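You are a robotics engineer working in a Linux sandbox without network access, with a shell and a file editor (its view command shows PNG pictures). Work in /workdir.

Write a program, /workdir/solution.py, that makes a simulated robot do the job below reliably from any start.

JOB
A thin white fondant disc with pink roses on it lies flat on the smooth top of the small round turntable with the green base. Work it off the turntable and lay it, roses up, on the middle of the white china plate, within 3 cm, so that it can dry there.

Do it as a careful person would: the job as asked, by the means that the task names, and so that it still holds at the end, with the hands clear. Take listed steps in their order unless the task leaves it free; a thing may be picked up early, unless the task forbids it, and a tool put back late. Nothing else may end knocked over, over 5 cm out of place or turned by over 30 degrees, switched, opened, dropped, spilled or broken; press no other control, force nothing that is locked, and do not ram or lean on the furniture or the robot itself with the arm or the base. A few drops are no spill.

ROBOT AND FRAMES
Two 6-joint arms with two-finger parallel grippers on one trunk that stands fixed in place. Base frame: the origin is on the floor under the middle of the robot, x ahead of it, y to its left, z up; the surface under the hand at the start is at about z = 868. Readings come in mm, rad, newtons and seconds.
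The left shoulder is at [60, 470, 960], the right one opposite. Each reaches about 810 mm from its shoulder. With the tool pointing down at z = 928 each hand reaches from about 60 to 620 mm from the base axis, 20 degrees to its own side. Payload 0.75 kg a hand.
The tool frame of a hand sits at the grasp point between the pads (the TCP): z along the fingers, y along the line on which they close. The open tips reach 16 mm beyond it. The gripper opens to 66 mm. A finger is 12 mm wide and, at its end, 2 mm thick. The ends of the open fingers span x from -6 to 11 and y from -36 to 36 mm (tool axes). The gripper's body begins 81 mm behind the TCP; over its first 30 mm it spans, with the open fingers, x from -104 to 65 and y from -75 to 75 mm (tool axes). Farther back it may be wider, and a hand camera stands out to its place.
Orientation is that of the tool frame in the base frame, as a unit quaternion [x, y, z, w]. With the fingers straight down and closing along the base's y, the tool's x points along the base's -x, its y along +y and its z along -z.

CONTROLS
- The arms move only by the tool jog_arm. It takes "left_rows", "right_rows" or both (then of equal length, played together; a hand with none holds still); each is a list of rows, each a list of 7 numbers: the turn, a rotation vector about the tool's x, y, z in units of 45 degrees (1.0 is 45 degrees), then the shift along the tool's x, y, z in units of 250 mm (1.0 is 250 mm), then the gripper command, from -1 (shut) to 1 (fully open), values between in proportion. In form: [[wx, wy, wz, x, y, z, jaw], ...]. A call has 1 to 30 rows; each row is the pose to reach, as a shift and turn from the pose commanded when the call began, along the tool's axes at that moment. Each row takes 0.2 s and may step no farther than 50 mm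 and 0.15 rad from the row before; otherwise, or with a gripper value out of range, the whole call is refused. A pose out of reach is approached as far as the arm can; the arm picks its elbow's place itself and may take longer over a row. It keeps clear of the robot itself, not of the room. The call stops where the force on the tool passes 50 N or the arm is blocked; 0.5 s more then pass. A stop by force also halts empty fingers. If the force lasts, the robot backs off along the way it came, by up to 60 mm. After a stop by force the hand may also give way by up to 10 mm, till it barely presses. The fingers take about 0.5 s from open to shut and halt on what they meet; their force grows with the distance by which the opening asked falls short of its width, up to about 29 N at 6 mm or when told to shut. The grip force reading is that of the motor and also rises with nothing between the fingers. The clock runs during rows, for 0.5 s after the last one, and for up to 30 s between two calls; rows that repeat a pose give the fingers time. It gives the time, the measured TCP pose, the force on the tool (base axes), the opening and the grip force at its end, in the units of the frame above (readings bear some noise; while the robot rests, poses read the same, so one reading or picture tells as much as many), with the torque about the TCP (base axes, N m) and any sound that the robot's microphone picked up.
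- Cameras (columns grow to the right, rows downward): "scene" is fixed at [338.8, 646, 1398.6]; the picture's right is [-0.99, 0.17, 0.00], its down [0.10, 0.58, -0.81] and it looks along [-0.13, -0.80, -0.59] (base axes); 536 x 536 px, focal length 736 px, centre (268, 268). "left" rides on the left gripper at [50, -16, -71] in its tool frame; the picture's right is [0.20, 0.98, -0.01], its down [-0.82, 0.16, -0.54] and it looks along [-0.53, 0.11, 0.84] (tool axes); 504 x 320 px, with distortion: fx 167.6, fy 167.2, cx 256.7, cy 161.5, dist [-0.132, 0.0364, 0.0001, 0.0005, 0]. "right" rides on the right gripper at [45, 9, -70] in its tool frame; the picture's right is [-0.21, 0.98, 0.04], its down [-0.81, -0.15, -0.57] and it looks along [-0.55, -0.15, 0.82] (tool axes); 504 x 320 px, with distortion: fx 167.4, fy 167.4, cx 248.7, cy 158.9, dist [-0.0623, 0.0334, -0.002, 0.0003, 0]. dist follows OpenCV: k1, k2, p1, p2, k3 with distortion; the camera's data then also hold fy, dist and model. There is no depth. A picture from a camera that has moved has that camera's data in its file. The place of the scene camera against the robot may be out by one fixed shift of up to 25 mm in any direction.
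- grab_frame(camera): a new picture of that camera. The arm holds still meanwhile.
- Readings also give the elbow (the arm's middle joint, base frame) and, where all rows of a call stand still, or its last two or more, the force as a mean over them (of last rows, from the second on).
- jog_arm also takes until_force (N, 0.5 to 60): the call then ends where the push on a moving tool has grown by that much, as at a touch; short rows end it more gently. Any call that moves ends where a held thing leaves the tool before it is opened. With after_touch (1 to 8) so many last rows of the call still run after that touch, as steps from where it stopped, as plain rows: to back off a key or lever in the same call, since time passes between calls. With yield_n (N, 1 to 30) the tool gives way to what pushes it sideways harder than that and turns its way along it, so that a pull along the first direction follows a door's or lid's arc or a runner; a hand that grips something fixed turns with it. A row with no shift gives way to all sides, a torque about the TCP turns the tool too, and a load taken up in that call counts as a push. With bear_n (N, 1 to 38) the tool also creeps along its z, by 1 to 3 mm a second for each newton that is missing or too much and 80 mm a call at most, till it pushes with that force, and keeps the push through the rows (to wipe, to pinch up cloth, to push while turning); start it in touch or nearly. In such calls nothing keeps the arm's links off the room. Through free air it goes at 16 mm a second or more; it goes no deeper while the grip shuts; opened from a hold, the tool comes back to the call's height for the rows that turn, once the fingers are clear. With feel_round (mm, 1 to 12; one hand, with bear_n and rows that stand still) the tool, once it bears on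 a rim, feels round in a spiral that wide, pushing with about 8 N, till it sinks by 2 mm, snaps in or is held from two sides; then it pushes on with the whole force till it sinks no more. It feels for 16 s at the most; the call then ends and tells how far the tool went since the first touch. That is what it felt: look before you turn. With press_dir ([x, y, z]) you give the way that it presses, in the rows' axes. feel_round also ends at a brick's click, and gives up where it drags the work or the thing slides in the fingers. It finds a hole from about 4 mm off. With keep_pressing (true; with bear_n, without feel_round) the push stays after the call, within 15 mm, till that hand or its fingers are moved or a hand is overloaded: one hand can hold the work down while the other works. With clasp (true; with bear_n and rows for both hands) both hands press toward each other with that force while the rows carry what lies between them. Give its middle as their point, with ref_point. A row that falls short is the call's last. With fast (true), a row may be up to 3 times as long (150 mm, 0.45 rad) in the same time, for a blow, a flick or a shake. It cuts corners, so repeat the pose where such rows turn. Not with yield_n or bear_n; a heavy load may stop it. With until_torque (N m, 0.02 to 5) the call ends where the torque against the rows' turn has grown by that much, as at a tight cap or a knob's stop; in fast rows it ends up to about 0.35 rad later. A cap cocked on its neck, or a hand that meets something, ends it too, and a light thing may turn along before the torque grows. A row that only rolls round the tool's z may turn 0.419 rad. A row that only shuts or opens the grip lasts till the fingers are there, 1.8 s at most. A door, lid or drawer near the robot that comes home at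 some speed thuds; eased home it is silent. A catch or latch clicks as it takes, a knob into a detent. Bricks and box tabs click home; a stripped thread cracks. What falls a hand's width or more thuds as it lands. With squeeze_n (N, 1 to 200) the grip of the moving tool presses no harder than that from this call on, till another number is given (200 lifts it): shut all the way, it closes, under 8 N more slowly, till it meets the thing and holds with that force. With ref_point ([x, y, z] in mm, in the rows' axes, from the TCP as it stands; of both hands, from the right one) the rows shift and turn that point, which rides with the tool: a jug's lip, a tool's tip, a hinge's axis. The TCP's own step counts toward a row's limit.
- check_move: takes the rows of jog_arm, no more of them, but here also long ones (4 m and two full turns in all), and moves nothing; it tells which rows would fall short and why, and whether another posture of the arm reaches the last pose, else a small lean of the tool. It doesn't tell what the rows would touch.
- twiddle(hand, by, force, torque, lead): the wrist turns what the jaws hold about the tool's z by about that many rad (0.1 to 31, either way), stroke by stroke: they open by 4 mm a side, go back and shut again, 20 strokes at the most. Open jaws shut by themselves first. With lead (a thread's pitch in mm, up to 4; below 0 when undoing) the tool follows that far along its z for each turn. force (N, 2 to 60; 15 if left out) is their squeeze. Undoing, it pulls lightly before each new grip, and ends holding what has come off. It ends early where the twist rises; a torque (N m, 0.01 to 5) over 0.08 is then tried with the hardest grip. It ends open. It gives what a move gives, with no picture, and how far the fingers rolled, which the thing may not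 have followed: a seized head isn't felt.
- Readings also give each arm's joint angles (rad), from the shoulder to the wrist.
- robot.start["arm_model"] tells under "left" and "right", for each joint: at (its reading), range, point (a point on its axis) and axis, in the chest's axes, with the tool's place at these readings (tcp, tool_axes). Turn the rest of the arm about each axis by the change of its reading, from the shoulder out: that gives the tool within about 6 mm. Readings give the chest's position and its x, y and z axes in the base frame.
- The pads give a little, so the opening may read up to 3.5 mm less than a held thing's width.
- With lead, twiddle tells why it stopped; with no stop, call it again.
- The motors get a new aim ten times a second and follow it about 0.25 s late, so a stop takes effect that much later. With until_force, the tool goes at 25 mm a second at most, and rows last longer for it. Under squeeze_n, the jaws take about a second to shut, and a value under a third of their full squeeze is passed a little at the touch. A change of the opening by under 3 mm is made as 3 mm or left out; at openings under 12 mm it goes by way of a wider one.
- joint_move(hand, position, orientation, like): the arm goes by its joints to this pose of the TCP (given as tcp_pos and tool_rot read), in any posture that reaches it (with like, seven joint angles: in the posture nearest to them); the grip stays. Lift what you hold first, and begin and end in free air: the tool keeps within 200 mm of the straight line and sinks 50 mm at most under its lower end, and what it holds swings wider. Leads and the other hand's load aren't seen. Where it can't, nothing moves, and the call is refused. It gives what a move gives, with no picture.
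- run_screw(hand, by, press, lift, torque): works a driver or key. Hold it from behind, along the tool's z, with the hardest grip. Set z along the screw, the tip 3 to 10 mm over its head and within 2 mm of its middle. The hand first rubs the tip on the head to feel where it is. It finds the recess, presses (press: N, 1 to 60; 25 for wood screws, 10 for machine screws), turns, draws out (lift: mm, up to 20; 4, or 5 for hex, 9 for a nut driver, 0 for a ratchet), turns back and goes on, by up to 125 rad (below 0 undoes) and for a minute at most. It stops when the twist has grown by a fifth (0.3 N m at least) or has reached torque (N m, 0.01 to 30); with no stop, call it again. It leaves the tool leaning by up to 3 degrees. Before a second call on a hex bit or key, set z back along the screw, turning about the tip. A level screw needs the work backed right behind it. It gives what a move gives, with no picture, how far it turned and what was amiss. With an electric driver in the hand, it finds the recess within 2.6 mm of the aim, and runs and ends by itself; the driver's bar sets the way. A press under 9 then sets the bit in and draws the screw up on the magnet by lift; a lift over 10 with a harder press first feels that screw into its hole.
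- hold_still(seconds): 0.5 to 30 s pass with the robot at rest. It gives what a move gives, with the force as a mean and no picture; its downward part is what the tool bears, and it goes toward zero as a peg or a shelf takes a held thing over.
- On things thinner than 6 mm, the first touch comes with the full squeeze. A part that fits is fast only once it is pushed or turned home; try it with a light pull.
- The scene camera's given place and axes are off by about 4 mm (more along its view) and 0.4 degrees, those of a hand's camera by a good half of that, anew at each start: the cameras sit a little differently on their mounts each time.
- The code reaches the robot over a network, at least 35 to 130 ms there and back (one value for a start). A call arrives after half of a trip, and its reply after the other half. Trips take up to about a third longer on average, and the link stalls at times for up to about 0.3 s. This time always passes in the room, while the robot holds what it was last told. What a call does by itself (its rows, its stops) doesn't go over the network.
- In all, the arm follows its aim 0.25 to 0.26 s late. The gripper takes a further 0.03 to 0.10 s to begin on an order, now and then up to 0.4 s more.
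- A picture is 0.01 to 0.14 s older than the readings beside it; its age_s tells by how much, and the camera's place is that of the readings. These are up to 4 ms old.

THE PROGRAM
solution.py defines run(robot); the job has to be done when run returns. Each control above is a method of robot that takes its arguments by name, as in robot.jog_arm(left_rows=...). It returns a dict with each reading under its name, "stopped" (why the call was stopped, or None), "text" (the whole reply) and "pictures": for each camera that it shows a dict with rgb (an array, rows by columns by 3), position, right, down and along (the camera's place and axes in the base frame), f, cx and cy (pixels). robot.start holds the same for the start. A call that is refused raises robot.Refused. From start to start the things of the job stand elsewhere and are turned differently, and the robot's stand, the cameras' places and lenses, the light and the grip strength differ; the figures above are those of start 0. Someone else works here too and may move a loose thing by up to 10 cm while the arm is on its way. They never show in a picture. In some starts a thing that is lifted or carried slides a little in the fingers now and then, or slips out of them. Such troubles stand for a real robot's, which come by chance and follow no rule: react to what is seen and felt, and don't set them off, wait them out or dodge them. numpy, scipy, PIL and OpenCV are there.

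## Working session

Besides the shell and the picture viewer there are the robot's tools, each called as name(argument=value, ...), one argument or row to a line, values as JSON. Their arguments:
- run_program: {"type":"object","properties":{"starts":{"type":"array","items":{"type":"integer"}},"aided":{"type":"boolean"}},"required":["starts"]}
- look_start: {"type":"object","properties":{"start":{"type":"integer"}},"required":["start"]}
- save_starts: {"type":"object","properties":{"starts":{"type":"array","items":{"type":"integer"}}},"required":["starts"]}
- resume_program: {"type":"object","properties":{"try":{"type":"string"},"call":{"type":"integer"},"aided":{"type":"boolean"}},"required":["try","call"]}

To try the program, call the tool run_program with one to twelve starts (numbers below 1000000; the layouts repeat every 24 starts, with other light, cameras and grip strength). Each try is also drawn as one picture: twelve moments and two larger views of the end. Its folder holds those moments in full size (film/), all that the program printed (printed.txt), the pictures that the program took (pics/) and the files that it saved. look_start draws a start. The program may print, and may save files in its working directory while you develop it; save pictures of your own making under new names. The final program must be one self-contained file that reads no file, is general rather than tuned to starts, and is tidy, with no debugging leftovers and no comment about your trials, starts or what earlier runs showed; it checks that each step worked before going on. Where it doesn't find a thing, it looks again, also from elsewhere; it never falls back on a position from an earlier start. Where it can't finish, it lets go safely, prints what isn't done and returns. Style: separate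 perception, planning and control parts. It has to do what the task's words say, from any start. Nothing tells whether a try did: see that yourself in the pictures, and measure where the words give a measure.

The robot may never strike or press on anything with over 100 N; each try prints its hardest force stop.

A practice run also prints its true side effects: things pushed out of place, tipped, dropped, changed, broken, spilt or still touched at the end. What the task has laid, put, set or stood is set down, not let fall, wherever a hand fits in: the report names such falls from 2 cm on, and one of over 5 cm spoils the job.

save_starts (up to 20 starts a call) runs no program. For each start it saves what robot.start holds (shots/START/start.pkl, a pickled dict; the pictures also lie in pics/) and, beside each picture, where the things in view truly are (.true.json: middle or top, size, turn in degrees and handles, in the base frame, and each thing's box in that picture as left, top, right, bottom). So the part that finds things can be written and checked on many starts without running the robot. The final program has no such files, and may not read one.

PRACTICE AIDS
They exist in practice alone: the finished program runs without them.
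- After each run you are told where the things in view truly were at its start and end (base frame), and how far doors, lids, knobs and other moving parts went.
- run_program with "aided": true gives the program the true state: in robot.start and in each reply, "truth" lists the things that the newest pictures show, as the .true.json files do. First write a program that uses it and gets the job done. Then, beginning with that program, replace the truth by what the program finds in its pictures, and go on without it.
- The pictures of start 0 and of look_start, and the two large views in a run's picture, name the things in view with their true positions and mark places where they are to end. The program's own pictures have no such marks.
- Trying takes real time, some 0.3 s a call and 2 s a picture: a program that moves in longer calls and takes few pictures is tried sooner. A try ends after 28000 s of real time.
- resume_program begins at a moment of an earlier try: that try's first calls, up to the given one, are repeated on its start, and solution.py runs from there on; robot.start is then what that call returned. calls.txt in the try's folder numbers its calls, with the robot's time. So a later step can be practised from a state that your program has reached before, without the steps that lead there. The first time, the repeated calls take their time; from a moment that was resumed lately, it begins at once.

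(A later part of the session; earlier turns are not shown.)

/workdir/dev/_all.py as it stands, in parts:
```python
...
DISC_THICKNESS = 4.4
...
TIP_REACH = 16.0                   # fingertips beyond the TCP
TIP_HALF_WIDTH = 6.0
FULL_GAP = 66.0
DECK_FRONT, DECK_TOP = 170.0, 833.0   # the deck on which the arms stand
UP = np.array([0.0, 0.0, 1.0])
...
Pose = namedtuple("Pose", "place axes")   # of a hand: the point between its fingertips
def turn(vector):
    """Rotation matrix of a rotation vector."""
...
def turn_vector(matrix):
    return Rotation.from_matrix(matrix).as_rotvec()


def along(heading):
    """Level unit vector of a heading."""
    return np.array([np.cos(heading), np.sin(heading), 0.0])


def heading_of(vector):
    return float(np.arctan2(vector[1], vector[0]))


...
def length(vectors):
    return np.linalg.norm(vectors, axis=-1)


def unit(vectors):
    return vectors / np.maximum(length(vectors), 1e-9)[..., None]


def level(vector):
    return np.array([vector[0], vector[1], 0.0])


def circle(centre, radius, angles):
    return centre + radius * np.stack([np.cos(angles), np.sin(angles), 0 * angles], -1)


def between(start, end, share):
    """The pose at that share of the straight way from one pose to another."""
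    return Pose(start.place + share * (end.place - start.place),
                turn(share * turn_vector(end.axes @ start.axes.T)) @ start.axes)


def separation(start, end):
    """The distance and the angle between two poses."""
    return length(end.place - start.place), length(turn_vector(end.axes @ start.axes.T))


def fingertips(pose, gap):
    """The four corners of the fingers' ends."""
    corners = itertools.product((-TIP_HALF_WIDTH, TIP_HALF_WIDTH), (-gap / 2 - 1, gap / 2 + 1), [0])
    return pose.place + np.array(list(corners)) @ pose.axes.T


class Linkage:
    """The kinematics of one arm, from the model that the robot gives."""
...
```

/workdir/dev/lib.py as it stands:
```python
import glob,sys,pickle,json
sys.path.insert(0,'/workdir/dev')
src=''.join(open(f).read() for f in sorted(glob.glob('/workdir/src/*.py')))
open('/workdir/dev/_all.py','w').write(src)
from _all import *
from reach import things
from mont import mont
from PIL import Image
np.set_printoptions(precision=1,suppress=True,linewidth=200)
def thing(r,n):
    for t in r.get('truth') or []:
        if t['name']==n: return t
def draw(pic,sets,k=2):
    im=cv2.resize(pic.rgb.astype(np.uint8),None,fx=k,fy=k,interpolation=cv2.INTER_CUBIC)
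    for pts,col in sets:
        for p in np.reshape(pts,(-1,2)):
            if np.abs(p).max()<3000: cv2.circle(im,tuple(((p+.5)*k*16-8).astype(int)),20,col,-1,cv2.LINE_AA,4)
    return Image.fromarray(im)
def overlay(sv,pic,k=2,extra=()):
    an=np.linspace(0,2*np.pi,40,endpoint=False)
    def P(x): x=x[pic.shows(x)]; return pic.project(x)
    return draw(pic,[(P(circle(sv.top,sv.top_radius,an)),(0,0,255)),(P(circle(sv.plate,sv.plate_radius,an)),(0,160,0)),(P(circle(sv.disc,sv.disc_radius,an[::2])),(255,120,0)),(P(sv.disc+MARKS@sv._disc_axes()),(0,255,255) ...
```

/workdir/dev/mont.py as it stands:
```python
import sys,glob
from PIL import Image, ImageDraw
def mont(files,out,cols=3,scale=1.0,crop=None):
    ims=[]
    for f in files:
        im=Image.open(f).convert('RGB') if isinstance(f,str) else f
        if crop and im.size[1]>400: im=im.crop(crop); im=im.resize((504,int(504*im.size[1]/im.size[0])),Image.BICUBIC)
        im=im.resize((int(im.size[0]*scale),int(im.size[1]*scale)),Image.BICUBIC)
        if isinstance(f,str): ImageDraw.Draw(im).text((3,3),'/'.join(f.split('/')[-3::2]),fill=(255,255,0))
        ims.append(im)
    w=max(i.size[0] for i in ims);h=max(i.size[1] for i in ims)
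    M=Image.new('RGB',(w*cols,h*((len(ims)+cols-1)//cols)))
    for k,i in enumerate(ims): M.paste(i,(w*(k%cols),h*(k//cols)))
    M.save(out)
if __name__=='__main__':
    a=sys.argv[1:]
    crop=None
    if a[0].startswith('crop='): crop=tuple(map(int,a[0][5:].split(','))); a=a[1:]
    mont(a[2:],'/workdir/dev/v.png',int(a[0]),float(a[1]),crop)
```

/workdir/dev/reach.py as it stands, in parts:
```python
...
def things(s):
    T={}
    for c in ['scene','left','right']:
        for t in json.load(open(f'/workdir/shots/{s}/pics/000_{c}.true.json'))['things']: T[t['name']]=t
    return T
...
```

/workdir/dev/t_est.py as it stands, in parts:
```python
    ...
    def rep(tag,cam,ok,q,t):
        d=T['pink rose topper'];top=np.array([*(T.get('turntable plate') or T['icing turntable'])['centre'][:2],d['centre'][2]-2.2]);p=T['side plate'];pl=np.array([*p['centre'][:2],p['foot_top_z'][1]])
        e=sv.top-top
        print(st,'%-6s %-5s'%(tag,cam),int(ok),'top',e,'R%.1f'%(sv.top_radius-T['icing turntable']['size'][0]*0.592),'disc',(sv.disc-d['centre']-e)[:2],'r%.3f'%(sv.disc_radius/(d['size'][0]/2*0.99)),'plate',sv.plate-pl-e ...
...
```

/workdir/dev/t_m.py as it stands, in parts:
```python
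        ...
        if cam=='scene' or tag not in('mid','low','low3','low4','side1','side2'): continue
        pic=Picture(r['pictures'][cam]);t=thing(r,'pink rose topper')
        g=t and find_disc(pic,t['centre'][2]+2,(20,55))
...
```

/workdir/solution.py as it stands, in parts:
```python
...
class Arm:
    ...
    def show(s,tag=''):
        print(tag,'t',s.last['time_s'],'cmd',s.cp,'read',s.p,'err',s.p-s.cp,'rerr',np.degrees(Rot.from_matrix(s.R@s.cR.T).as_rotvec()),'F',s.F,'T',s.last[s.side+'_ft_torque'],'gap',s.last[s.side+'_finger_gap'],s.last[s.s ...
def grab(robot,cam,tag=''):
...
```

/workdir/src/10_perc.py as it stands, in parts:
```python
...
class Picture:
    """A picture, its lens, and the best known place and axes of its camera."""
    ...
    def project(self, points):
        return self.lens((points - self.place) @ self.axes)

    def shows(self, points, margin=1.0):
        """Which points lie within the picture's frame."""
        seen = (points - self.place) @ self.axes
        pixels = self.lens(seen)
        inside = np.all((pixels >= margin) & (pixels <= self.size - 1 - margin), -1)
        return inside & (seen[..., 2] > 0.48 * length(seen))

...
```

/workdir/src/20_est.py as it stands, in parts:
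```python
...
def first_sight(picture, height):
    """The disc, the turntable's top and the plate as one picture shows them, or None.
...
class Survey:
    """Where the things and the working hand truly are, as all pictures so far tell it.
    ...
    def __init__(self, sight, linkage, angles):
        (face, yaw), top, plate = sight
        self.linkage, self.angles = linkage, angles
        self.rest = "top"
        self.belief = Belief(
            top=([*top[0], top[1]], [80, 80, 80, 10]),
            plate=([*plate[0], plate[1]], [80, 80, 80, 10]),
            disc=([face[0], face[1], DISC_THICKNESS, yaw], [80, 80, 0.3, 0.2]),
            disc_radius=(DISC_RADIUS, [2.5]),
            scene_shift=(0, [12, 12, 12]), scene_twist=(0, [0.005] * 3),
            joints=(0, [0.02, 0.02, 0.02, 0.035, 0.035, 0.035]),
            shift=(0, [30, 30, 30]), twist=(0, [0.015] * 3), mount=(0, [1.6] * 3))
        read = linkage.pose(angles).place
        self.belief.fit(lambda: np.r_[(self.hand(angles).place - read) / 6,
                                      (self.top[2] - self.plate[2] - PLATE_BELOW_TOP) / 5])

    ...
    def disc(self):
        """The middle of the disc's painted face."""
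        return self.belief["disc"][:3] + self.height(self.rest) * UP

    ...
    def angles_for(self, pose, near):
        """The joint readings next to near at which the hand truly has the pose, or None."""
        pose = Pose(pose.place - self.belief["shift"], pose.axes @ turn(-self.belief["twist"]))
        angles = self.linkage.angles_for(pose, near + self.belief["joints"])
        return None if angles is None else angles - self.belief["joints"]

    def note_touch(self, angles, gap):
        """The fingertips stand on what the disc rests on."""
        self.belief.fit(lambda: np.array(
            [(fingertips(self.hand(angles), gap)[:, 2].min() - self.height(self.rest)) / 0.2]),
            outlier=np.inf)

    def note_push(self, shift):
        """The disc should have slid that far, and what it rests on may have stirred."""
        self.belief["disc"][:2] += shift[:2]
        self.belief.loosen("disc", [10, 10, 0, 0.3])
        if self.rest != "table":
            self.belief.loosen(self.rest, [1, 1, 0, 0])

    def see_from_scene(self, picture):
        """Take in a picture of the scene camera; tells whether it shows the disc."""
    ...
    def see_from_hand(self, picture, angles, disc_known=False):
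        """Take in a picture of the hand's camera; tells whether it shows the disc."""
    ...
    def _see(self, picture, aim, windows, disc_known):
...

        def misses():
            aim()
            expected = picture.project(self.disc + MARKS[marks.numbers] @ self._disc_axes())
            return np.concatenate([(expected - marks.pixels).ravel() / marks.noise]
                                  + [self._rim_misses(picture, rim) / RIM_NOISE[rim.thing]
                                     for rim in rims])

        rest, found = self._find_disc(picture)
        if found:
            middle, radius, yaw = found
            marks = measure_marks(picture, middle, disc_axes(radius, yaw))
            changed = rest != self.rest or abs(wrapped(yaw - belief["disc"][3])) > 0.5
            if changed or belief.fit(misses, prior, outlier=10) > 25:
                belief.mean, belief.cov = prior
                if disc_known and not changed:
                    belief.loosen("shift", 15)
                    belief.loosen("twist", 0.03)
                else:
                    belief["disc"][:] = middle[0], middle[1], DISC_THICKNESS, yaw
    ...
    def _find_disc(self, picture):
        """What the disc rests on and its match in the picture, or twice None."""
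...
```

```bash
cd /workdir && cat > src/30_plan.py <<'E'
# ---------------------------------------------------------------------------
# Planning
# ---------------------------------------------------------------------------

RAKE_GAP = 30.0          # two fingertips this far apart keep the disc between them
RAKE_HOVER = 2.0         # their height over what the disc lies on
RUN_UP = 9.0             # their distance from the disc as they come down
OVERHANG = 0.62          # wanted of the disc over the turntable's rim, in its radii
BITE = 14.0              # how far the fingers reach over the disc's faces
TAKE_GAP, LOOSE_GAP = 30.0, 18.0
TAKE_PITCH, LAND_PITCH, LAY_PITCH, LEAVE_PITCH = np.radians([25, 30, 45, 52])

Grasp = namedtuple("Grasp", "heading roll")   # roll: 1 with the tool's y up, -1 with it down


def raking_axes(facing, lean):
    """Fingers down with level tips; the camera's side faces that heading, and leans there."""
    x = along(facing)
    return np.column_stack([x, np.cross(-UP, x), -UP]) @ turn([0, -lean, 0])


def hovering(spot, axes, height):
    """The pose over a spot in which the raking fingers' lowest corner has that height."""
    pose = Pose(level(spot), axes)
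    return Pose(pose.place + (height - fingertips(pose, RAKE_GAP)[:, 2].min()) * UP, axes)


def rake_distance(survey, axes):
    """From the raking fingertips to the middle of the disc that they touch."""
    return (np.sqrt(survey.disc_radius ** 2 - (RAKE_GAP / 2) ** 2)
            + TIP_HALF_WIDTH * length(axes[:2, 0]))


def side_pose(grasp, pitch, gap, lower_tip):
    """One finger over the other, both pitched down, with the lower one's tip at that point."""
    ahead = along(grasp.heading)
    z = np.cos(pitch) * ahead - np.sin(pitch) * UP
    normal = np.sin(pitch) * ahead + np.cos(pitch) * UP
    y = grasp.roll * normal
    return Pose(lower_tip + gap / 2 * normal, np.column_stack([np.cross(y, z), y, z]))


def holding_pose(survey, grasp, pitch, far_edge):
    """The pose in which the held disc's far edge is at that point."""
    back = np.sin(pitch) * UP - np.cos(pitch) * along(grasp.heading)
    return side_pose(grasp, pitch, DISC_THICKNESS, far_edge + (2 * survey.disc_radius - BITE) * back)


def taking_poses(survey, grasp, middle):
    """The poses for taking a disc with that middle from the turntable's rim, in their order."""
    ahead = along(grasp.heading)
    middle = level(middle) + survey.height("top") * UP
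    near_edge, far_edge = middle - survey.disc_radius * ahead, middle + survey.disc_radius * ahead
    under = near_edge + BITE * (np.cos(TAKE_PITCH) * ahead - np.sin(TAKE_PITCH) * UP) - 7 * UP

    def open_at(back, up):
        return side_pose(grasp, TAKE_PITCH, TAKE_GAP, under - back * ahead + up * UP)

    return dict(high=open_at(15, 95), above=open_at(26, 45), before=open_at(26, 6),
                under=open_at(0, 0),
                tilted=holding_pose(survey, grasp, TAKE_PITCH, far_edge + 2 * UP),
                lifted=holding_pose(survey, grasp, TAKE_PITCH, far_edge + 20 * UP))


def laying_poses(survey, grasp):
    """The poses for laying the held disc on the plate's middle, in their order."""
    ahead = along(grasp.heading)
    middle = level(survey.plate) + survey.height("plate") * UP
    near_edge, far_edge = middle - survey.disc_radius * ahead, middle + survey.disc_radius * ahead
    carried = survey.height("top") + 20 - middle[2]
    return dict(high=holding_pose(survey, grasp, TAKE_PITCH, far_edge + carried * UP),
                above=holding_pose(survey, grasp, LAND_PITCH, far_edge + 18 * UP),
                landed=holding_pose(survey, grasp, LAND_PITCH, far_edge + 3 * UP),
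                laid=side_pose(grasp, LAY_PITCH, LOOSE_GAP,
                               near_edge + BITE * np.cos(LAY_PITCH) * ahead + 5 * UP),
                out=side_pose(grasp, LEAVE_PITCH, LOOSE_GAP, near_edge - 14 * ahead + 6 * UP),
                away=side_pose(grasp, LEAVE_PITCH, LOOSE_GAP, near_edge - 25 * ahead + 70 * UP))


def hand_outline(pose):
    """Points on the outside of the hand and wrist, without the fingertips."""
    boxes = [((-10, 10), (-55, 55), [-74]), ((-32, 14), (-75, 75), (-97, -119)),
             ((-104, 65), (-25, 25), (-100, -150)), ((-35, 35), (-35, 35), (-180, -250))]
    points = np.array([point for box in boxes for point in itertools.product(*box)], float)
    return pose.place + points @ pose.axes.T


def clearance(survey, pose):
    """The hand's least distance from the turntable, the deck and its own arm's foot."""
    points = hand_outline(pose)
    x, z = points[:, 0], points[:, 2]
    foot = survey.linkage.shoulder
    return min(np.maximum(length((points - survey.top)[:, :2]) - survey.top_radius,
                          z - survey.top[2]).min(),
               np.maximum(x - DECK_FRONT, z - DECK_TOP).min(),
               np.maximum(length((points - foot)[:, :2]) - 90, z - foot[2] - 150).min())


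def awkwardness(survey, poses, angles):
    """How near the arm comes to its limits or to things on its way through the poses.

    Returns that and the joint angles at the end; infinity and None if a pose is out of reach.
    """
    linkage, start, worst = survey.linkage, survey.hand(angles), 0.0
    for end in poses:
        distance, angle = separation(start, end)
        for share in np.linspace(0, 1, 2 + int(max(distance / 60, angle / 0.25)))[1:]:
            pose = between(start, end, share)
            angles = survey.angles_for(pose, angles)
            if angles is None:
                return np.inf, None
            room = np.minimum(angles - linkage.lowest, linkage.highest - angles)
            lacks = np.r_[1 - room / [0.2, 0.2, 0.45, 0.2, 0.2, 0.2], 1 - abs(angles[4]) / 0.4,
                          1.5 - clearance(survey, pose) / 18]
            worst = max(worst, 10 * np.square(np.maximum(lacks, 0)).sum())
        start = end
    return worst, angles


def cheapest(options, further_cost):
    """The (cost, option) with the least sum of its own and its further cost; (inf, None) if none."""
    best = np.inf, None
    for cost, option in sorted(options, key=lambda pair: pair[0]):
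        if cost >= best[0]:
            break
        cost += further_cost(option)
        if cost < best[0]:
            best = cost, option
    return best


def rim_spot(survey, heading):
    """Where the disc's middle should be for a hand that comes with that heading."""
    return survey.top - along(heading) * (survey.top_radius - (1 - OVERHANG) * survey.disc_radius)


def plan_laying(survey, grasp, angles):
    """The cost and the grasp, turned if need be, with which to lay the disc down."""
    options = [((change / 1.2) ** 2 + ((grasp.heading + change) / 1.2) ** 2,
                grasp._replace(heading=grasp.heading + change))
               for change in np.radians(np.arange(-60, 61, 15))]
    return cheapest(options, lambda option: awkwardness(
        survey, laying_poses(survey, option).values(), angles)[0])


def plan_grasp(survey, angles, raked):
    """The cost and the grasp for the disc as it lies (raked) or as it can be made to lie."""
    offset = level(survey.top - survey.disc)
    inward = heading_of(offset)
    if raked:
        headings = [(3 * (change / 0.3) ** 2, inward + change) for change in np.linspace(-0.3, 0.3, 7)]
    else:
        headings = [((heading / 0.6) ** 2 + length(offset) / 40 * abs(np.sin(heading - inward)), heading)
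                    for heading in np.radians(np.arange(-70, 71, 7))]

    def effort(grasp):
        middle = survey.disc if raked else rim_spot(survey, grasp.heading)
        cost, lifted = awkwardness(survey, taking_poses(survey, grasp, middle).values(), angles)
        return cost if lifted is None else cost + plan_laying(survey, grasp, lifted)[0]

    return cheapest([(cost, Grasp(heading, roll)) for cost, heading in headings for roll in (-1, 1)],
                    effort)


def plan_raking(survey, way, goal, angles):
    """The hand's axes for raking the disc along a heading to the goal, or None."""
    height = survey.height(survey.rest)
    behind = -along(way) * (survey.disc_radius + RUN_UP)
    options = [(((lean - 0.2) / 0.25) ** 2 + 2 * (side < 0),
                raking_axes(way + np.pi * (side < 0), side * lean))
               for side in (1, -1) for lean in np.radians([3, 12, 20, 28, 36, 44])]
    return cheapest(options, lambda axes: awkwardness(
        survey, [hovering(survey.disc + behind, axes, height + 40),
                 hovering(survey.disc + behind, axes, height),
                 hovering(goal + behind, axes, height)], angles)[0])[1]


def plan_view(survey, spot, distance, angles):
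    """A pose that far over a spot from which the hand's camera sees it well, or None."""
    options = []
    for swing, lean in itertools.product(np.radians([0, -30, 30]), np.radians([12, 24, 36, 48])):
        axes = raking_axes(np.pi + swing, lean)
        options.append((swing ** 2 + 3 * lean ** 2, Pose(spot - axes @ [20, 0, distance], axes)))
    return cheapest(options, lambda pose: awkwardness(survey, [pose], angles)[0])[1]


def free_spot(survey, axes, near):
    """The spot next to near where the raking fingertips would stand on the bare turntable."""
    steps = np.arange(-survey.top_radius, survey.top_radius, 2.0)
    spots = survey.top + np.array(list(itertools.product(steps, steps, [0])))
    corners = (spots[:, None] + fingertips(Pose(np.zeros(3), axes), RAKE_GAP))[..., :2]
    margin = np.minimum(survey.top_radius - 4 - length(corners - survey.top[:2]),
                        length(corners - survey.disc[:2]) - survey.disc_radius).min(1)
    return spots[np.argmax(30 * np.minimum(margin, 7) - length((spots - near)[:, :2]))]


E
cat > src/40_ctl.py <<'E'
# ---------------------------------------------------------------------------
# Control
# ---------------------------------------------------------------------------

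class Setback(Exception):
    """A step did not work; the job takes a fresh look and goes on from there."""


class Arm:
    """One arm, moved along paths of joint angles.

    A joint comes to rest short of its aim by its slack, and off it by its sag. Both are learnt
    from every move and added to the aims.
    """

    SLACK = np.array([4.5, 18, 10, 4, 5, 5]) / 1000

    def __init__(self, robot, side):
        self.robot, self.side = robot, side
        self.linkage = Linkage(robot.start, side)
        self._read(robot.start)
        self.aim, self.wanted_gap = self.angles, FULL_GAP
        self.lags = np.column_stack([0 * self.SLACK, self.SLACK])
        self.lag_covs = np.array([np.diag([0.008, 0.3 * slack]) ** 2 for slack in self.SLACK])

    def _read(self, reply):
        axes = Rotation.from_quat(reply[self.side + "_tool_rot"]).as_matrix()
        pose = Pose(reply[self.side + "_tcp_pos"] + TIP_REACH * axes[:, 2], axes)
        rounded = np.array(reply[self.side + "_joint angles"])[self.linkage.joints]
        exact = self.linkage.angles_for(pose, rounded)
        self.angles = rounded if exact is None else exact
        self.gap = reply[self.side + "_finger_gap"]

    def grip(self, gap, **options):
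        """Open or shut the fingers to that gap, with the arm at rest."""
        self.wanted_gap = gap
        self._jog([self.aim] * 3, **options)

    def follow(self, path, learn=True):
        """Pass through the joint angles of the path; raises Setback if the arm is stopped."""
        stations, ways = [self.angles], []
        for angles in path:
            moves = np.abs(angles - stations[-1]) > 0.0008
            ways.append(np.sign(angles - stations[-1]) * moves)
            stations.append(np.where(moves, angles, stations[-1]))
        last_way = np.zeros(len(self.angles))
        for way in ways:
            last_way = np.where(way, way, last_way)
        aims, way = [], last_way
        for station, next_way in zip(stations[::-1], [last_way] + ways[::-1]):
            way = np.where(next_way, next_way, way)
            aims.insert(0, np.where(way, station - self.lags[:, 0] + way * self.lags[:, 1], self.aim))
        self._jog(aims)
        if learn:
            self._learn(last_way, np.abs(self.angles - stations[0]))

    def _learn(self, ways, travels):
        self.lag_covs[:, 0, 0] += (0.001 + 0.005 * min(travels.max(), 1)) ** 2
        for joint in np.flatnonzero(ways):
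            slope, cov = np.array([1, -ways[joint]]), self.lag_covs[joint]
            gain = cov @ slope / (slope @ cov @ slope + 0.0018 ** 2)
            self.lags[joint] += gain * (self.angles[joint] - self.aim[joint] - slope @ self.lags[joint])
            cov -= np.outer(gain, slope @ cov)

    def _jog(self, aims, **options):
        steps = [self.aim]
        for aim in aims:
            distance, angle = separation(self.linkage.pose(steps[-1]), self.linkage.pose(aim))
            steps.extend(np.linspace(steps[-1], aim, 2 + int(max(distance / 44, angle / 0.13)))[1:])
        for first in range(1, len(steps), 30):
            part, origin = steps[first:first + 30], self.linkage.pose(self.aim)
            rows = [[*(turn_vector(origin.axes.T @ pose.axes) / (np.pi / 4)).tolist(),
                     *(origin.axes.T @ (tcp_of(pose) - tcp_of(origin)) / 250).tolist(),
                     2 * self.wanted_gap / FULL_GAP - 1] for pose in map(self.linkage.pose, part)]
            reply = self.robot.jog_arm(**{self.side + "_rows": rows}, **options)
            self._read(reply)
            self.aim = part[-1]
            if reply["stopped"] or "out of reach" in reply["text"]:
                self.aim = self.angles - self.lags[:, 0]
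                self.lag_covs[:, 0, 0] += self.SLACK ** 2
                raise Setback(f"the {self.side} arm stopped: {reply['stopped'] or 'out of reach'}")


def tcp_of(pose):
    return pose.place - TIP_REACH * pose.axes[:, 2]


def straight_path(model, start, end, angles, step):
    """Joint angles along the straight way between two poses, in steps that shorten at its end."""
    distance, angle = separation(start, end)
    count = int(np.pi / 2 * max(distance, 250 * angle) / step) + 1
    path = []
    for share in np.sin(np.pi / 2 * np.arange(1, count + 1) / count):
        angles = model.angles_for(between(start, end, share), angles)
        if angles is None:
            raise Setback("a pose is out of the arm's reach")
        path.append(angles)
    return path


def draw_back(arm):
    """Raise an idle arm's hand and bring it near its shoulder, out of the way and of the view."""
    start, shoulder = arm.linkage.pose(arm.angles), arm.linkage.shoulder
    outward = level(start.place - shoulder)
    height = max(start.place[2] + 20, shoulder[2] + 190)
    end = Pose(level(shoulder) + min(260, length(outward)) * unit(outward) + height * UP, start.axes)
    arm.follow(straight_path(arm.linkage, start, end, arm.angles, 30))


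E
cat > src/50_job.py <<'E'
# ---------------------------------------------------------------------------
# The job
# ---------------------------------------------------------------------------

ATTEMPTS = 10
SQUEEZE = 6.0            # N
WELL_CENTRED = 20.0      # the disc is left where it lies if it is this near the plate's middle


class Job:
    def __init__(self, robot):
        self.robot = robot
        self.arms = [Arm(robot, side) for side in ("left", "right")]
        self.arm = self.survey = None
        self.top_felt, self.hover = False, RAKE_HOVER

    def do(self):
        """Work till the disc lies on the plate's middle; raises Setback if that fails."""
        self.find_things()
        trouble = "the disc is not on the middle of the plate"
        for _ in range(ATTEMPTS):
            try:
                if self.next_step():
                    return
            except Setback as setback:
                trouble = str(setback)
                print("Setback:", trouble)
                self.back_off()
        raise Setback(trouble)

    def next_step(self):
        """Do what the disc's place calls for; tells whether it lies where it should."""
        survey = self.survey
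        self.find_disc()
        if survey.rest == "top":
            self.bring_to_rim()
            self.lay(self.take())
        elif survey.rest == "table":
            raise Setback("the disc lies on the table")
        elif length(level(survey.disc - survey.plate)) > WELL_CENTRED:
            self.rake(lambda: survey.plate)
        else:
            return True
        return False

    # Looking and moving

    def picture(self, camera):
        return Picture(self.robot.grab_frame(camera=camera)["pictures"][camera])

    def look(self, scene=True):
        """Bring the survey up to date; tells whether the disc was seen."""
        seen = scene and self.survey.see_from_scene(self.picture("scene"))
        return self.survey.see_from_hand(self.picture(self.arm.side), self.arm.angles, seen) or seen

    @property
    def hand(self):
        return self.survey.hand(self.arm.angles)

    def tip_height(self):
        """Of the raking fingertips over what the disc rests on."""
        return fingertips(self.hand, RAKE_GAP)[:, 2].min() - self.survey.height(self.survey.rest)

    def move(self, pose, step=28):
        """Go straight to a true pose, by at most step mm in a row."""
        self.arm.follow(straight_path(self.survey, self.hand, pose, self.arm.angles, step))

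    def shift(self, vector, step=28):
        self.move(self.hand._replace(place=self.hand.place + vector), step)

    def view(self, spot, distance):
        pose = plan_view(self.survey, spot, distance, self.arm.angles)
        if pose is None:
            return False
        self.move(pose)
        return self.look()

    def back_off(self):
        try:
            self.shift(max(0, self.survey.height("top") + 50 - self.hand.place[2]) * UP, 15)
        except Setback:
            pass

    # Finding

    def find_things(self):
        """Find the turntable, the disc and the plate, and choose the arm that is nearer to them."""
        picture = Picture(self.robot.start["pictures"]["scene"])
        height = min(arm.linkage.hand.place[2] for arm in self.arms) - 130
        sight = first_sight(picture, height)
        if sight is None:
            raise Setback("the disc, the turntable and the plate were not all found")
        top = sight[1][0]
        self.arm, idle = sorted(self.arms, key=lambda arm: length(arm.linkage.shoulder - top))
        self.survey = Survey(sight, self.arm.linkage, self.arm.angles)
        self.survey.see_from_scene(picture)
        draw_back(idle)
        for distance in (150, 90):
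            self.view(self.survey.disc, distance)

    def find_disc(self):
        if not self.look():
            raise Setback("the disc is not to be seen")

    # Raking

    def bring_to_rim(self):
        survey = self.survey
        if (survey.overhang > BITE + 3
                and plan_grasp(survey, self.arm.angles, raked=True)[0] < 8):
            return
        grasp = plan_grasp(survey, self.arm.angles, raked=False)[1]
        if grasp is None:
            raise Setback("the turntable's rim and the plate are not both in reach")
        self.rake(lambda: rim_spot(survey, grasp.heading))

    def rake(self, goal):
        """Slide the disc by its edge to goal(), with two fingertips that clear what it lies on."""
        survey = self.survey
        self.view(survey.disc, 45)
        self.arm.grip(RAKE_GAP)
        way = unit(level(goal() - survey.disc))
        axes = plan_raking(survey, heading_of(way), goal(), self.arm.angles)
        if axes is None:
            raise Setback("the disc's far side is out of reach")
        distance = rake_distance(survey, axes)
        start = survey.disc

        def behind(height):
            if length(survey.disc - start) > 8:
                raise Setback("the disc has been moved")
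            return hovering(survey.disc - (distance + RUN_UP) * way, axes,
                            survey.height(survey.rest) + height)

        self.move(behind(25))
        self.look()
        if survey.rest == "top" and not self.top_felt:
            self.feel_top(free_spot(survey, axes, behind(0).place), axes)
        self.move(behind(10), 12)
        self.look()
        self.move(behind(self.hover + 0.5), 4)
        self.look()
        for stroke in (6, 16, 20, 20, 20, 20, 20, 20, 20):
            rest = level(goal() - survey.disc)
            if rest @ way < 1.5:
                break
            if length(rest) > 12:
                way = unit(rest)
            push = way * (rest @ way if rest @ way < 8 else min(stroke, rest @ way - 4))
            self.move(hovering(survey.disc + push - distance * way, axes,
                               survey.height(survey.rest) + self.hover), 5)
            survey.note_push(push)
            if not self.look():
                raise Setback("the disc went out of sight")
            if length(level(survey.disc - self.hand.place)) < distance - 5:
                self.hover -= 1.2
                raise Setback("the fingertips passed over the disc")
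        self.shift(-6 * way + 4 * UP, 5)
        self.shift(45 * UP)

    def feel_top(self, spot, axes):
        """Lower the fingertips on the bare turntable till they stand, to learn their true height."""
        survey = self.survey
        for height in (14, 7):
            self.move(hovering(spot, axes, survey.height("top") + height), height)
            self.look(scene=False)
        start, first_height = self.hand, self.tip_height()
        depths = np.arange(2.0, 20.0, 1.6)
        stations = [survey.angles_for(start._replace(place=start.place - depth * UP), self.arm.angles)
                    for depth in depths]
        for depth, angles in zip(depths, stations):
            if angles is None:
                break
            self.arm.follow([angles], learn=False)
            self.look(scene=False)
            if self.tip_height() - (first_height - depth) > 2.2:
                survey.note_touch(self.arm.angles, RAKE_GAP)
                self.top_felt = True
                self.shift(11 * UP, 8)
                return
        raise Setback("the turntable's top was not felt")

    # Taking and laying

    def take(self):
        """Take the overhanging disc by its faces and lift it; returns the grasp."""
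        survey = self.survey
        self.look()
        grasp = plan_grasp(survey, self.arm.angles, raked=True)[1]
        if grasp is None:
            raise Setback("the overhanging disc is out of reach")
        start = survey.disc
        self.arm.grip(TAKE_GAP)
        for name, step in (("high", 28), ("above", 20), ("before", 12)):
            self.move(taking_poses(survey, grasp, survey.disc)[name], step)
            self.look()
            if length(survey.disc - start) > 10 or survey.overhang < BITE:
                raise Setback("the disc does not overhang as it should")
        poses = taking_poses(survey, grasp, survey.disc)
        self.move(poses["under"], 6)
        self.look(scene=False)
        self.move(poses["tilted"], 5)
        self.arm.grip(0, squeeze_n=SQUEEZE)
        survey.held = True
        self.check_hold()
        self.move(poses["lifted"], 8)
        return grasp

    def check_hold(self):
        if not 0.5 < self.arm.gap < 2 * DISC_THICKNESS:
            raise Setback("the disc is not between the fingers")

    def lay(self, grasp):
        """Carry the disc to the plate, rest its far edge there and let the near edge down."""
        survey = self.survey
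        self.check_hold()
        self.look()
        grasp = plan_laying(survey, grasp, self.arm.angles)[1]
        if grasp is None:
            raise Setback("the plate is out of reach")
        for name, step in (("high", 24), ("above", 12)):
            self.move(laying_poses(survey, grasp)[name], step)
            self.check_hold()
            self.look()
        poses = laying_poses(survey, grasp)
        self.move(poses["landed"], 5)
        self.arm.grip(LOOSE_GAP)
        self.move(poses["laid"], 7)
        self.move(poses["out"], 6)
        survey.held = False
        self.move(poses["away"], 15)


def run(robot):
    try:
        Job(robot).do()
        print("The disc lies on the middle of the plate.")
    except Setback as setback:
        print("Not done:", setback)
E
python3 - <<'E'
s=open('/workdir/src/20_est.py').read()
s=s.replace('self.rest = "top"\n        self.belief','self.rest, self.held = "top", False\n        self.belief')
s=s.replace("rest, found = self._find_disc(picture)","rest, found = (None, None) if self.held else self._find_disc(picture)")
open('/workdir/src/20_est.py','w').write(s)
E
cat > dev/hooks.py <<'E'


# ===== development hooks =====
import sys, pickle, traceback, inspect
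np.set_printoptions(precision=1, suppress=True, linewidth=200)
_run = run
class _Rec:
    def __init__(s, robot):
        s.r = robot; s.start = robot.start; s.Refused = robot.Refused; s.log = [('start', {}, robot.start)]; s.T = {}
        s.note(robot.start)
    def note(s, r):
        for t in r.get('truth') or []: s.T[t['name']] = t
    def __getattr__(s, n):
        def f(**k):
            r = getattr(s.r, n)(**k); s.log.append((n, k, r)); s.note(r)
            if r.get('stopped') or any('sound' in k for k in r): print('   !! call', len(s.log) - 1, r.get('stopped'), {k: v for k, v in r.items() if 'sound' in k})
            return r
        return f
_IMS = []
def _ov(job, pic, tag):
    sv = job.survey; im = pic.rgb.astype(np.uint8).copy(); an = np.linspace(0, 2 * np.pi, 30, endpoint=False)
    for pts, col in ((circle(sv.top, sv.top_radius, an), (0, 0, 255)), (circle(sv.plate, sv.plate_radius, an), (0, 160, 0)), (circle(sv.disc, sv.disc_radius, an[::2]), (255, 120, 0)), (fingertips(job.hand, job.arm.gap), (255, 0, 0))):
        for p in pic.project(pts[pic.shows(pts)]): cv2.circle(im, tuple((p * 16).astype(int)), 14, col, -1, cv2.LINE_AA, 4)
    cv2.putText(im, tag, (4, 14), 0, 0.5, (255, 255, 0), 1); cv2.imwrite('ov_%s.jpg' % tag, im[..., ::-1], [1, 92])
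def _who():
    return '/'.join([f.function for f in inspect.stack()[2:5] if f.function not in ('next_step', 'do', 'run', '_look', '_mv')][::-1][-2:])
def _hook(rec):
    info = []; pics = []
    G = globals(); m0 = measure_marks; c0 = Survey._confirmed; l0 = Job.look; p0 = Job.picture; v0 = Job.move; g0 = Arm.grip
    def mm(*a):
        r = m0(*a); info.append('m%d' % len(r.numbers) if r.noise < 1 else 'mc'); return r
    def cc(s, p, rim):
        r = c0(s, p, rim); info.append(str(len(r.angles))); return r
    def pic(s, cam):
        p = p0(s, cam); pics.append((p, '%03d%s' % (len(rec.log) - 1, cam[0]))); info.append('|'); return p
    def _look(s, *a, **k):
        info.clear(); pics.clear(); h0 = s.hand.place - s.survey.top
        r = l0(s, *a, **k); sv = s.survey; T = rec.T
        for p, tag in pics: _ov(s, p, tag)
        x = ''
        if 'pink rose topper' in T and 'turntable plate' in T:
            d = T['pink rose topper']; t = T['turntable plate']
            x = 'TRUE d%s tilt %s top%s spin %s' % (np.array(d['centre']) - t['centre'], d['tilt'], t['centre'][:2], t['now'])
        print('%3d look %-14s' % (len(rec.log) - 1, _who()[-14:]), int(r), sv.rest, 'd', (sv.disc - sv.top)[:2], 'oh%.1f' % sv.overhang, 'tip%.1f' % s.tip_height(), 'corr', s.hand.place - sv.top - h0, ' '.join(info), x)
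        return r
    def _mv(s, pose, *a, **k):
        v0(s, pose, *a, **k); print('%3d move %-14s' % (len(rec.log) - 1, _who()[-14:]), pose.place - s.survey.top, 'err', s.hand.place - pose.place, 'gap', s.arm.gap)
    def gr(s, gap, **k):
        g0(s, gap, **k); print('%3d grip' % (len(rec.log) - 1), gap, '->', s.gap, rec.log[-1][2][s.side + '_gripper_force'])
    def wrap(n):
        f = G[n]
        def w(*a, **k):
            r = f(*a, **k)
            if inspect.stack()[1].function != 'effort': print('   ', n, k, (round(r[0], 2), r[1] and (round(np.degrees(r[1].heading)), r[1].roll)) if isinstance(r, tuple) else r if r is None else (r[:, 0] * 10, r[:, 2] * 10))
            return r
        G[n] = w
    for n in ('plan_grasp', 'plan_laying', 'plan_raking'): wrap(n)
    G['measure_marks'] = mm; Survey._confirmed = cc; Job.look = _look; Job.picture = pic; Job.move = _mv; Arm.grip = gr
    i0 = Job.__init__
    def init(s, r): i0(s, r); rec.job = s
    Job.__init__ = init
def run(robot):
    out = sys.stdout; sys.stdout = open('out.txt', 'w'); rec = _Rec(robot); _hook(rec)
    try: _run(rec)
    except Exception: traceback.print_exc(file=sys.stdout)
    sv = rec.job.survey
    if sv: print('END top', sv.top, 'R%.1f' % sv.top_radius, 'plate', sv.plate, 'R%.1f' % sv.plate_radius, 'disc', sv.disc, 'r%.1f' % sv.disc_radius, 'mount', sv.belief['mount'], 'calls', len(rec.log))
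    sys.stdout.close(); sys.stdout = out
    pickle.dump(rec.log, open('log.pkl', 'wb'))
    print(''.join(l for l in open('out.txt') if l[:3] in ('Set', 'Not', 'The', 'Tra') or '!!' in l)[-700:])
E
cat > dev/build.sh <<'E'
#!/bin/sh
cd /workdir; cat src/*.py > solution.py; [ "$1" = final ] || cat dev/hooks.py >> solution.py
[ -n "$2" ] && echo "$2" >> solution.py
python3 -c "import solution"; rm -rf __pycache__
E
chmod +x dev/build.sh; dev/build.sh dev "ATTEMPTS=2"
cat > dev/t_plan.py <<'E'
from lib import *
import time
class R: pass
for st in range(24):
    r=R();r.start=pickle.load(open(f'/workdir/shots/{st}/start.pkl','rb'));T=things(st)
    arms=[Arm(r,s) for s in('left','right')];pic=Picture(r.start['pictures']['scene'])
    sight=first_sight(pic,min(a.linkage.hand.place[2] for a in arms)-130)
    if sight is None: print(st,'none');continue
    arm,idle=sorted(arms,key=lambda a:length(a.linkage.shoulder-sight[1][0]))
    sv=Survey(sight,arm.linkage,arm.angles);sv.see_from_scene(pic)
    e=np.array(T['pink rose topper']['centre'])+2.2*UP-sv.disc
    sv.belief['top'][:3]+=e;sv.belief['plate'][:3]+=e;sv.belief['disc'][:2]+=e[:2]
    t=time.time();q=arm.angles;o=[]
    for d in(150,90):
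        p=plan_view(sv,sv.disc,d,q);c,q=awkwardness(sv,[p],q);o.append('%.1f/%d'%(c,np.degrees(np.arccos(-p.axes[2,2]))))
    c,g=plan_grasp(sv,q,False)
    if g is None: print(st,'nograsp');continue
    goal=rim_spot(sv,g.heading);ax=plan_raking(sv,heading_of(goal-sv.disc),goal,q)
    c1,q1=awkwardness(sv,taking_poses(sv,g,goal).values(),q);c2,g2=plan_laying(sv,g,q1)
    print(st,arm.side,'e',e,*o,'cost%.1f take%.1f lay%.1f'%(c,c1,c2),'h',round(np.degrees(g.heading)),g.roll,round(np.degrees(g2.heading)),'lean',ax is not None and round(np.degrees(np.arccos(-ax[2,2]))),q1,'clr',round(clearance(sv,taking_poses(sv,g,goal)['before'])),round(clearance(sv,laying_poses(sv,g2)['landed'])),'%.1fs'%(time.time()-t))
E
cd dev && python3 t_plan.py
```

```text
0 right e [  1.6 -44.8 -14.9] 0.0/11 0.0/11 cost0.2 take0.0 lay0.1 h 0 -1 15 lean 12 [ 1.4  0.3  1.9 -1.3  1.2  0.5] clr 61 55 0.1s
1 right e [-33.3  -1.7 -23.9] 0.0/11 0.0/11 cost0.1 take0.0 lay0.0 h 7 -1 7 lean 12 [ 1.5 -0.   2.3 -1.4  1.1  0.6] clr 74 68 0.1s
2 right e [15.7 23.6 47.7] 0.0/11 0.0/11 cost1.8 take0.0 lay0.5 h 7 -1 37 lean 12 [ 1.3  0.3  2.1 -1.5  1.   0.7] clr 34 58 0.6s
3 right e [ 10.3 -22.2  43.1] 0.0/11 0.0/11 cost13.1 take0.0 lay8.9 h 70 1 70 lean 12 [ 0.6  0.3  2.4  2.3  0.8 -1.3] clr 63 18 1.6s
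4 right e [-14.8 -26.6 -21.9] 0.0/24 0.0/11 cost1.1 take0.0 lay0.6 h 14 -1 44 lean 12 [ 1.3  0.   1.9 -1.3  0.9  0.2] clr 88 54 0.6s
5 right e [ 2.4 -1.3 -0.8] 0.0/36 0.0/24 cost1.3 take0.0 lay0.6 h 14 -1 44 lean 36 [ 1.1  0.1  1.9 -1.4  0.7  0.2] clr 88 37 0.8s
6 right e [  2.8   8.3 -13.5] 0.0/11 0.0/11 cost0.5 take0.0 lay0.1 h -7 -1 8 lean 12 [ 1.3  0.1  1.9 -1.2  1.3  0.4] clr 88 113 0.2s
7 right e [ 5.6 29.4 39.4] 0.0/11 0.0/11 cost0.6 take0.0 lay0.1 h 0 -1 15 lean 12 [ 1.3  0.2  2.2 -1.4  1.1  0.7] clr 48 83 0.2s
8 left e [-13.1 -18.4 -10.1] 0.0/11 0.0/11 cost1.3 take0.0 lay0.6 h 14 1 44 lean 12 [ 1.  -0.4  2.3 -1.2  1.2  0.2] clr 78 53 0.8s
9 right e [ -3.1  13.6 -30.4] 0.0/11 0.0/11 cost1.0 take0.0 lay0.2 h 14 -1 29 lean 12 [ 1.4  0.1  2.2 -1.5  1.   0.6] clr 62 50 0.4s
10 left e [ 31.3 -28.1 -19.5] 0.0/11 0.0/11 cost1.4 take0.0 lay0.5 h 21 1 21 lean 12 [ 1.1 -0.6  2.3 -1.2  1.4  0.2] clr 35 37 0.8s
11 right e [28.1  4.2 48.5] 0.0/11 0.0/11 cost3.2 take0.0 lay2.4 h 14 -1 44 lean 12 [ 1.1  0.5  1.9 -1.8  0.8  0.8] clr 43 67 1.1s
12 right e [ 18.2 -35.3  83.4] 0.0/11 0.0/11 cost8.3 take0.0 lay4.4 h 63 1 78 lean 12 [ 0.4  0.2  2.6  2.3  0.9 -1.3] clr 45 28 1.6s
13 right e [22.  48.3 43.4] 0.0/11 0.0/11 cost0.7 take0.1 lay0.1 h 0 -1 15 lean 12 [ 1.2  0.4  2.2 -1.7  1.   1. ] clr 29 64 0.3s
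14 right e [-5.9 16.4 -0.9] 0.0/11 0.0/11 cost0.2 take0.0 lay0.0 h -14 -1 -14 lean 12 [ 0.8 -0.4  2.4 -1.3  1.   0.2] clr 59 136 0.2s
15 right e [13.8 15.2 32.6] 0.0/11 0.0/11 cost1.7 take0.2 lay0.3 h 35 -1 35 lean 12 [ 1.   0.2  2.5 -2.7  0.8  1.4] clr 24 61 0.6s
16 right e [15.4 27.9 30.7] 0.0/11 0.0/11 cost0.8 take0.0 lay0.0 h 7 -1 7 lean 12 [ 1.3 -0.3  2.5 -1.4  1.   0.5] clr 77 103 0.1s
17 right e [ 8.7 -0.1 26.3] 0.0/11 0.0/11 cost0.5 take0.0 lay0.1 h 0 -1 15 lean 12 [ 1.4  0.3  1.8 -1.3  1.2  0.5] clr 75 69 0.2s
18 right e [-13.6 -40.8 -43.2] 0.0/24 0.0/11 cost0.9 take0.0 lay0.5 h 7 -1 37 lean 12 [ 1.2 -0.1  2.  -1.3  1.   0.1] clr 88 43 0.6s
19 right e [22.5 -1.7 50.4] 0.0/11 0.0/11 cost0.1 take0.0 lay0.0 h 7 -1 7 lean 12 [ 1.4  0.2  2.2 -1.4  1.1  0.7] clr 43 48 0.1s
20 right e [34.3 45.8 48.1] 0.0/11 0.0/11 cost5.1 take3.0 lay0.9 h -35 -1 25 lean 12 [ 1.3  0.9  1.3 -1.   1.6  0.7] clr 17 50 1.1s
21 right e [  8.1 -24.9  56.9] 0.0/11 0.0/11 cost0.3 take0.0 lay0.0 h 14 -1 14 lean 12 [ 1.4 -0.   2.4 -1.5  1.   0.7] clr 62 74 0.1s
22 right e [10.7 43.  39.3] 0.0/11 0.0/11 cost0.7 take0.0 lay0.1 h 7 -1 22 lean 12 [ 1.3  0.2  2.2 -1.6  1.   0.8] clr 31 68 0.2s
23 right e [ -7.9 -23.5 -25.3] 0.0/11 0.0/11 cost0.6 take0.0 lay0.0 h 7 -1 7 lean 12 [ 0.7 -0.1  2.3 -1.9  0.5  0.6] clr 88 156 0.1s
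```

run_program(
  starts=[0,19],
  aided=true,
)

```text
start 0: the program ran to its end; ended at 101 s after 88 calls; force stops 0; side effects: none; picture: runs/007_start0/film.png
truly, at the start (base frame, mm): pink rose topper middle [360.0, -76.0, 917.0], turned -70.0 degrees; side plate middle [335.0, 161.0, 878.0], turned 1.0 degrees; turntable plate middle [398.0, -83.0, 909.0], turned to 0.0 degrees (shut 0.0, open 360.0); icing turntable middle [398.0, -83.0, 885.0], turned -89.0 degrees; green liner brush middle [615.0, -203.0, 872.0], turned -176.0 degrees; orange wash brush middle [622.0, -251.0, 872.0], turned -180.0 degrees; purple paintbrush middle [642.0, 73.0, 872.0], turned -56.0 degrees; part-painted topper middle [584.0, 205.0, 870.0], turned -86.0 degrees; pink dusting brush middle [629.0, -300.0, 872.0], turned 176.0 degrees; washing-up liquid middle [440.0, 533.0, 981.0], turned -157.0 degrees; gold dust pan middle [725.0, -94.0, 874.0], turned -80.0 degrees; plain topper middle [705.0, 91.0, 870.0], turned -47.0 degrees
truly, at the end (base frame, mm): pink rose topper middle [300.0, 144.0, 876.0], turned -44.0 degrees; side plate middle [335.0, 161.0, 878.0], turned 1.0 degrees; turntable plate middle [398.0, -83.0, 909.0], turned to 6.9 degrees (shut 0.0, open 360.0); icing turntable middle [398.0, -83.0, 885.0], turned -89.0 degrees; part-painted topper middle [584.0, 205.0, 870.0], turned -86.0 degrees; washing-up liquid middle [440.0, 533.0, 981.0], turned -157.0 degrees; plain topper middle [705.0, 91.0, 870.0], turned -47.0 degrees
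truly, parts that move: turntable plate turns from 0 (shut) to 360 (open) degrees: 0 at the start, -0.1 to 6.9 on the way, 6.9 at the end
Setback: the disc's far side is out of reach
Not done: the disc's far side is out of reach

start 19: the program ran to its end; ended at 87 s after 83 calls; force stops 0; side effects: none; picture: runs/007_start19/film.png
truly, at the start (base frame, mm): pink rose topper middle [382.0, -118.0, 899.0], turned -108.0 degrees; side plate middle [361.0, 101.0, 857.0], turned 98.0 degrees; turntable plate middle [384.0, -118.0, 891.0], turned to -0.0 degrees (shut 0.0, open 360.0); icing turntable middle [384.0, -118.0, 866.0], turned -91.0 degrees; part-painted topper middle [540.0, 125.0, 849.0], turned -140.0 degrees; green liner brush middle [571.0, -231.0, 850.0], turned -178.0 degrees; orange wash brush middle [575.0, -274.0, 850.0], turned 178.0 degrees; pink dusting brush middle [580.0, -317.0, 850.0], turned 174.0 degrees; plain topper middle [651.0, 38.0, 849.0], turned -72.0 degrees; paint palette middle [671.0, 212.0, 854.0], turned -101.0 degrees; gold dust pan middle [673.0, -146.0, 854.0], turned -77.0 degrees; fondant lump middle [580.0, 425.0, 857.0]
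truly, at the end (base frame, mm): pink rose topper middle [326.0, 95.0, 855.0], turned -119.0 degrees; side plate middle [360.0, 100.0, 857.0], turned 98.0 degrees; turntable plate middle [384.0, -118.0, 891.0], turned to -0.1 degrees (shut 0.0, open 360.0); icing turntable middle [384.0, -118.0, 866.0], turned -91.0 degrees; part-painted topper middle [540.0, 125.0, 849.0], turned -140.0 degrees; purple paintbrush middle [605.0, 10.0, 850.0], turned -58.0 degrees; plain topper middle [651.0, 38.0, 849.0], turned -72.0 degrees; paint palette middle [671.0, 212.0, 854.0], turned -101.0 degrees; green liner brush middle [571.0, -231.0, 850.0], turned -178.0 degrees; fondant lump middle [580.0, 425.0, 857.0]
truly, parts that move: turntable plate turns from 0 (shut) to 360 (open) degrees: -0 at the start, -0.4 to 0.3 on the way, -0.1 at the end
Setback: the fingertips passed over the disc
Not done: the fingertips passed over the disc
```

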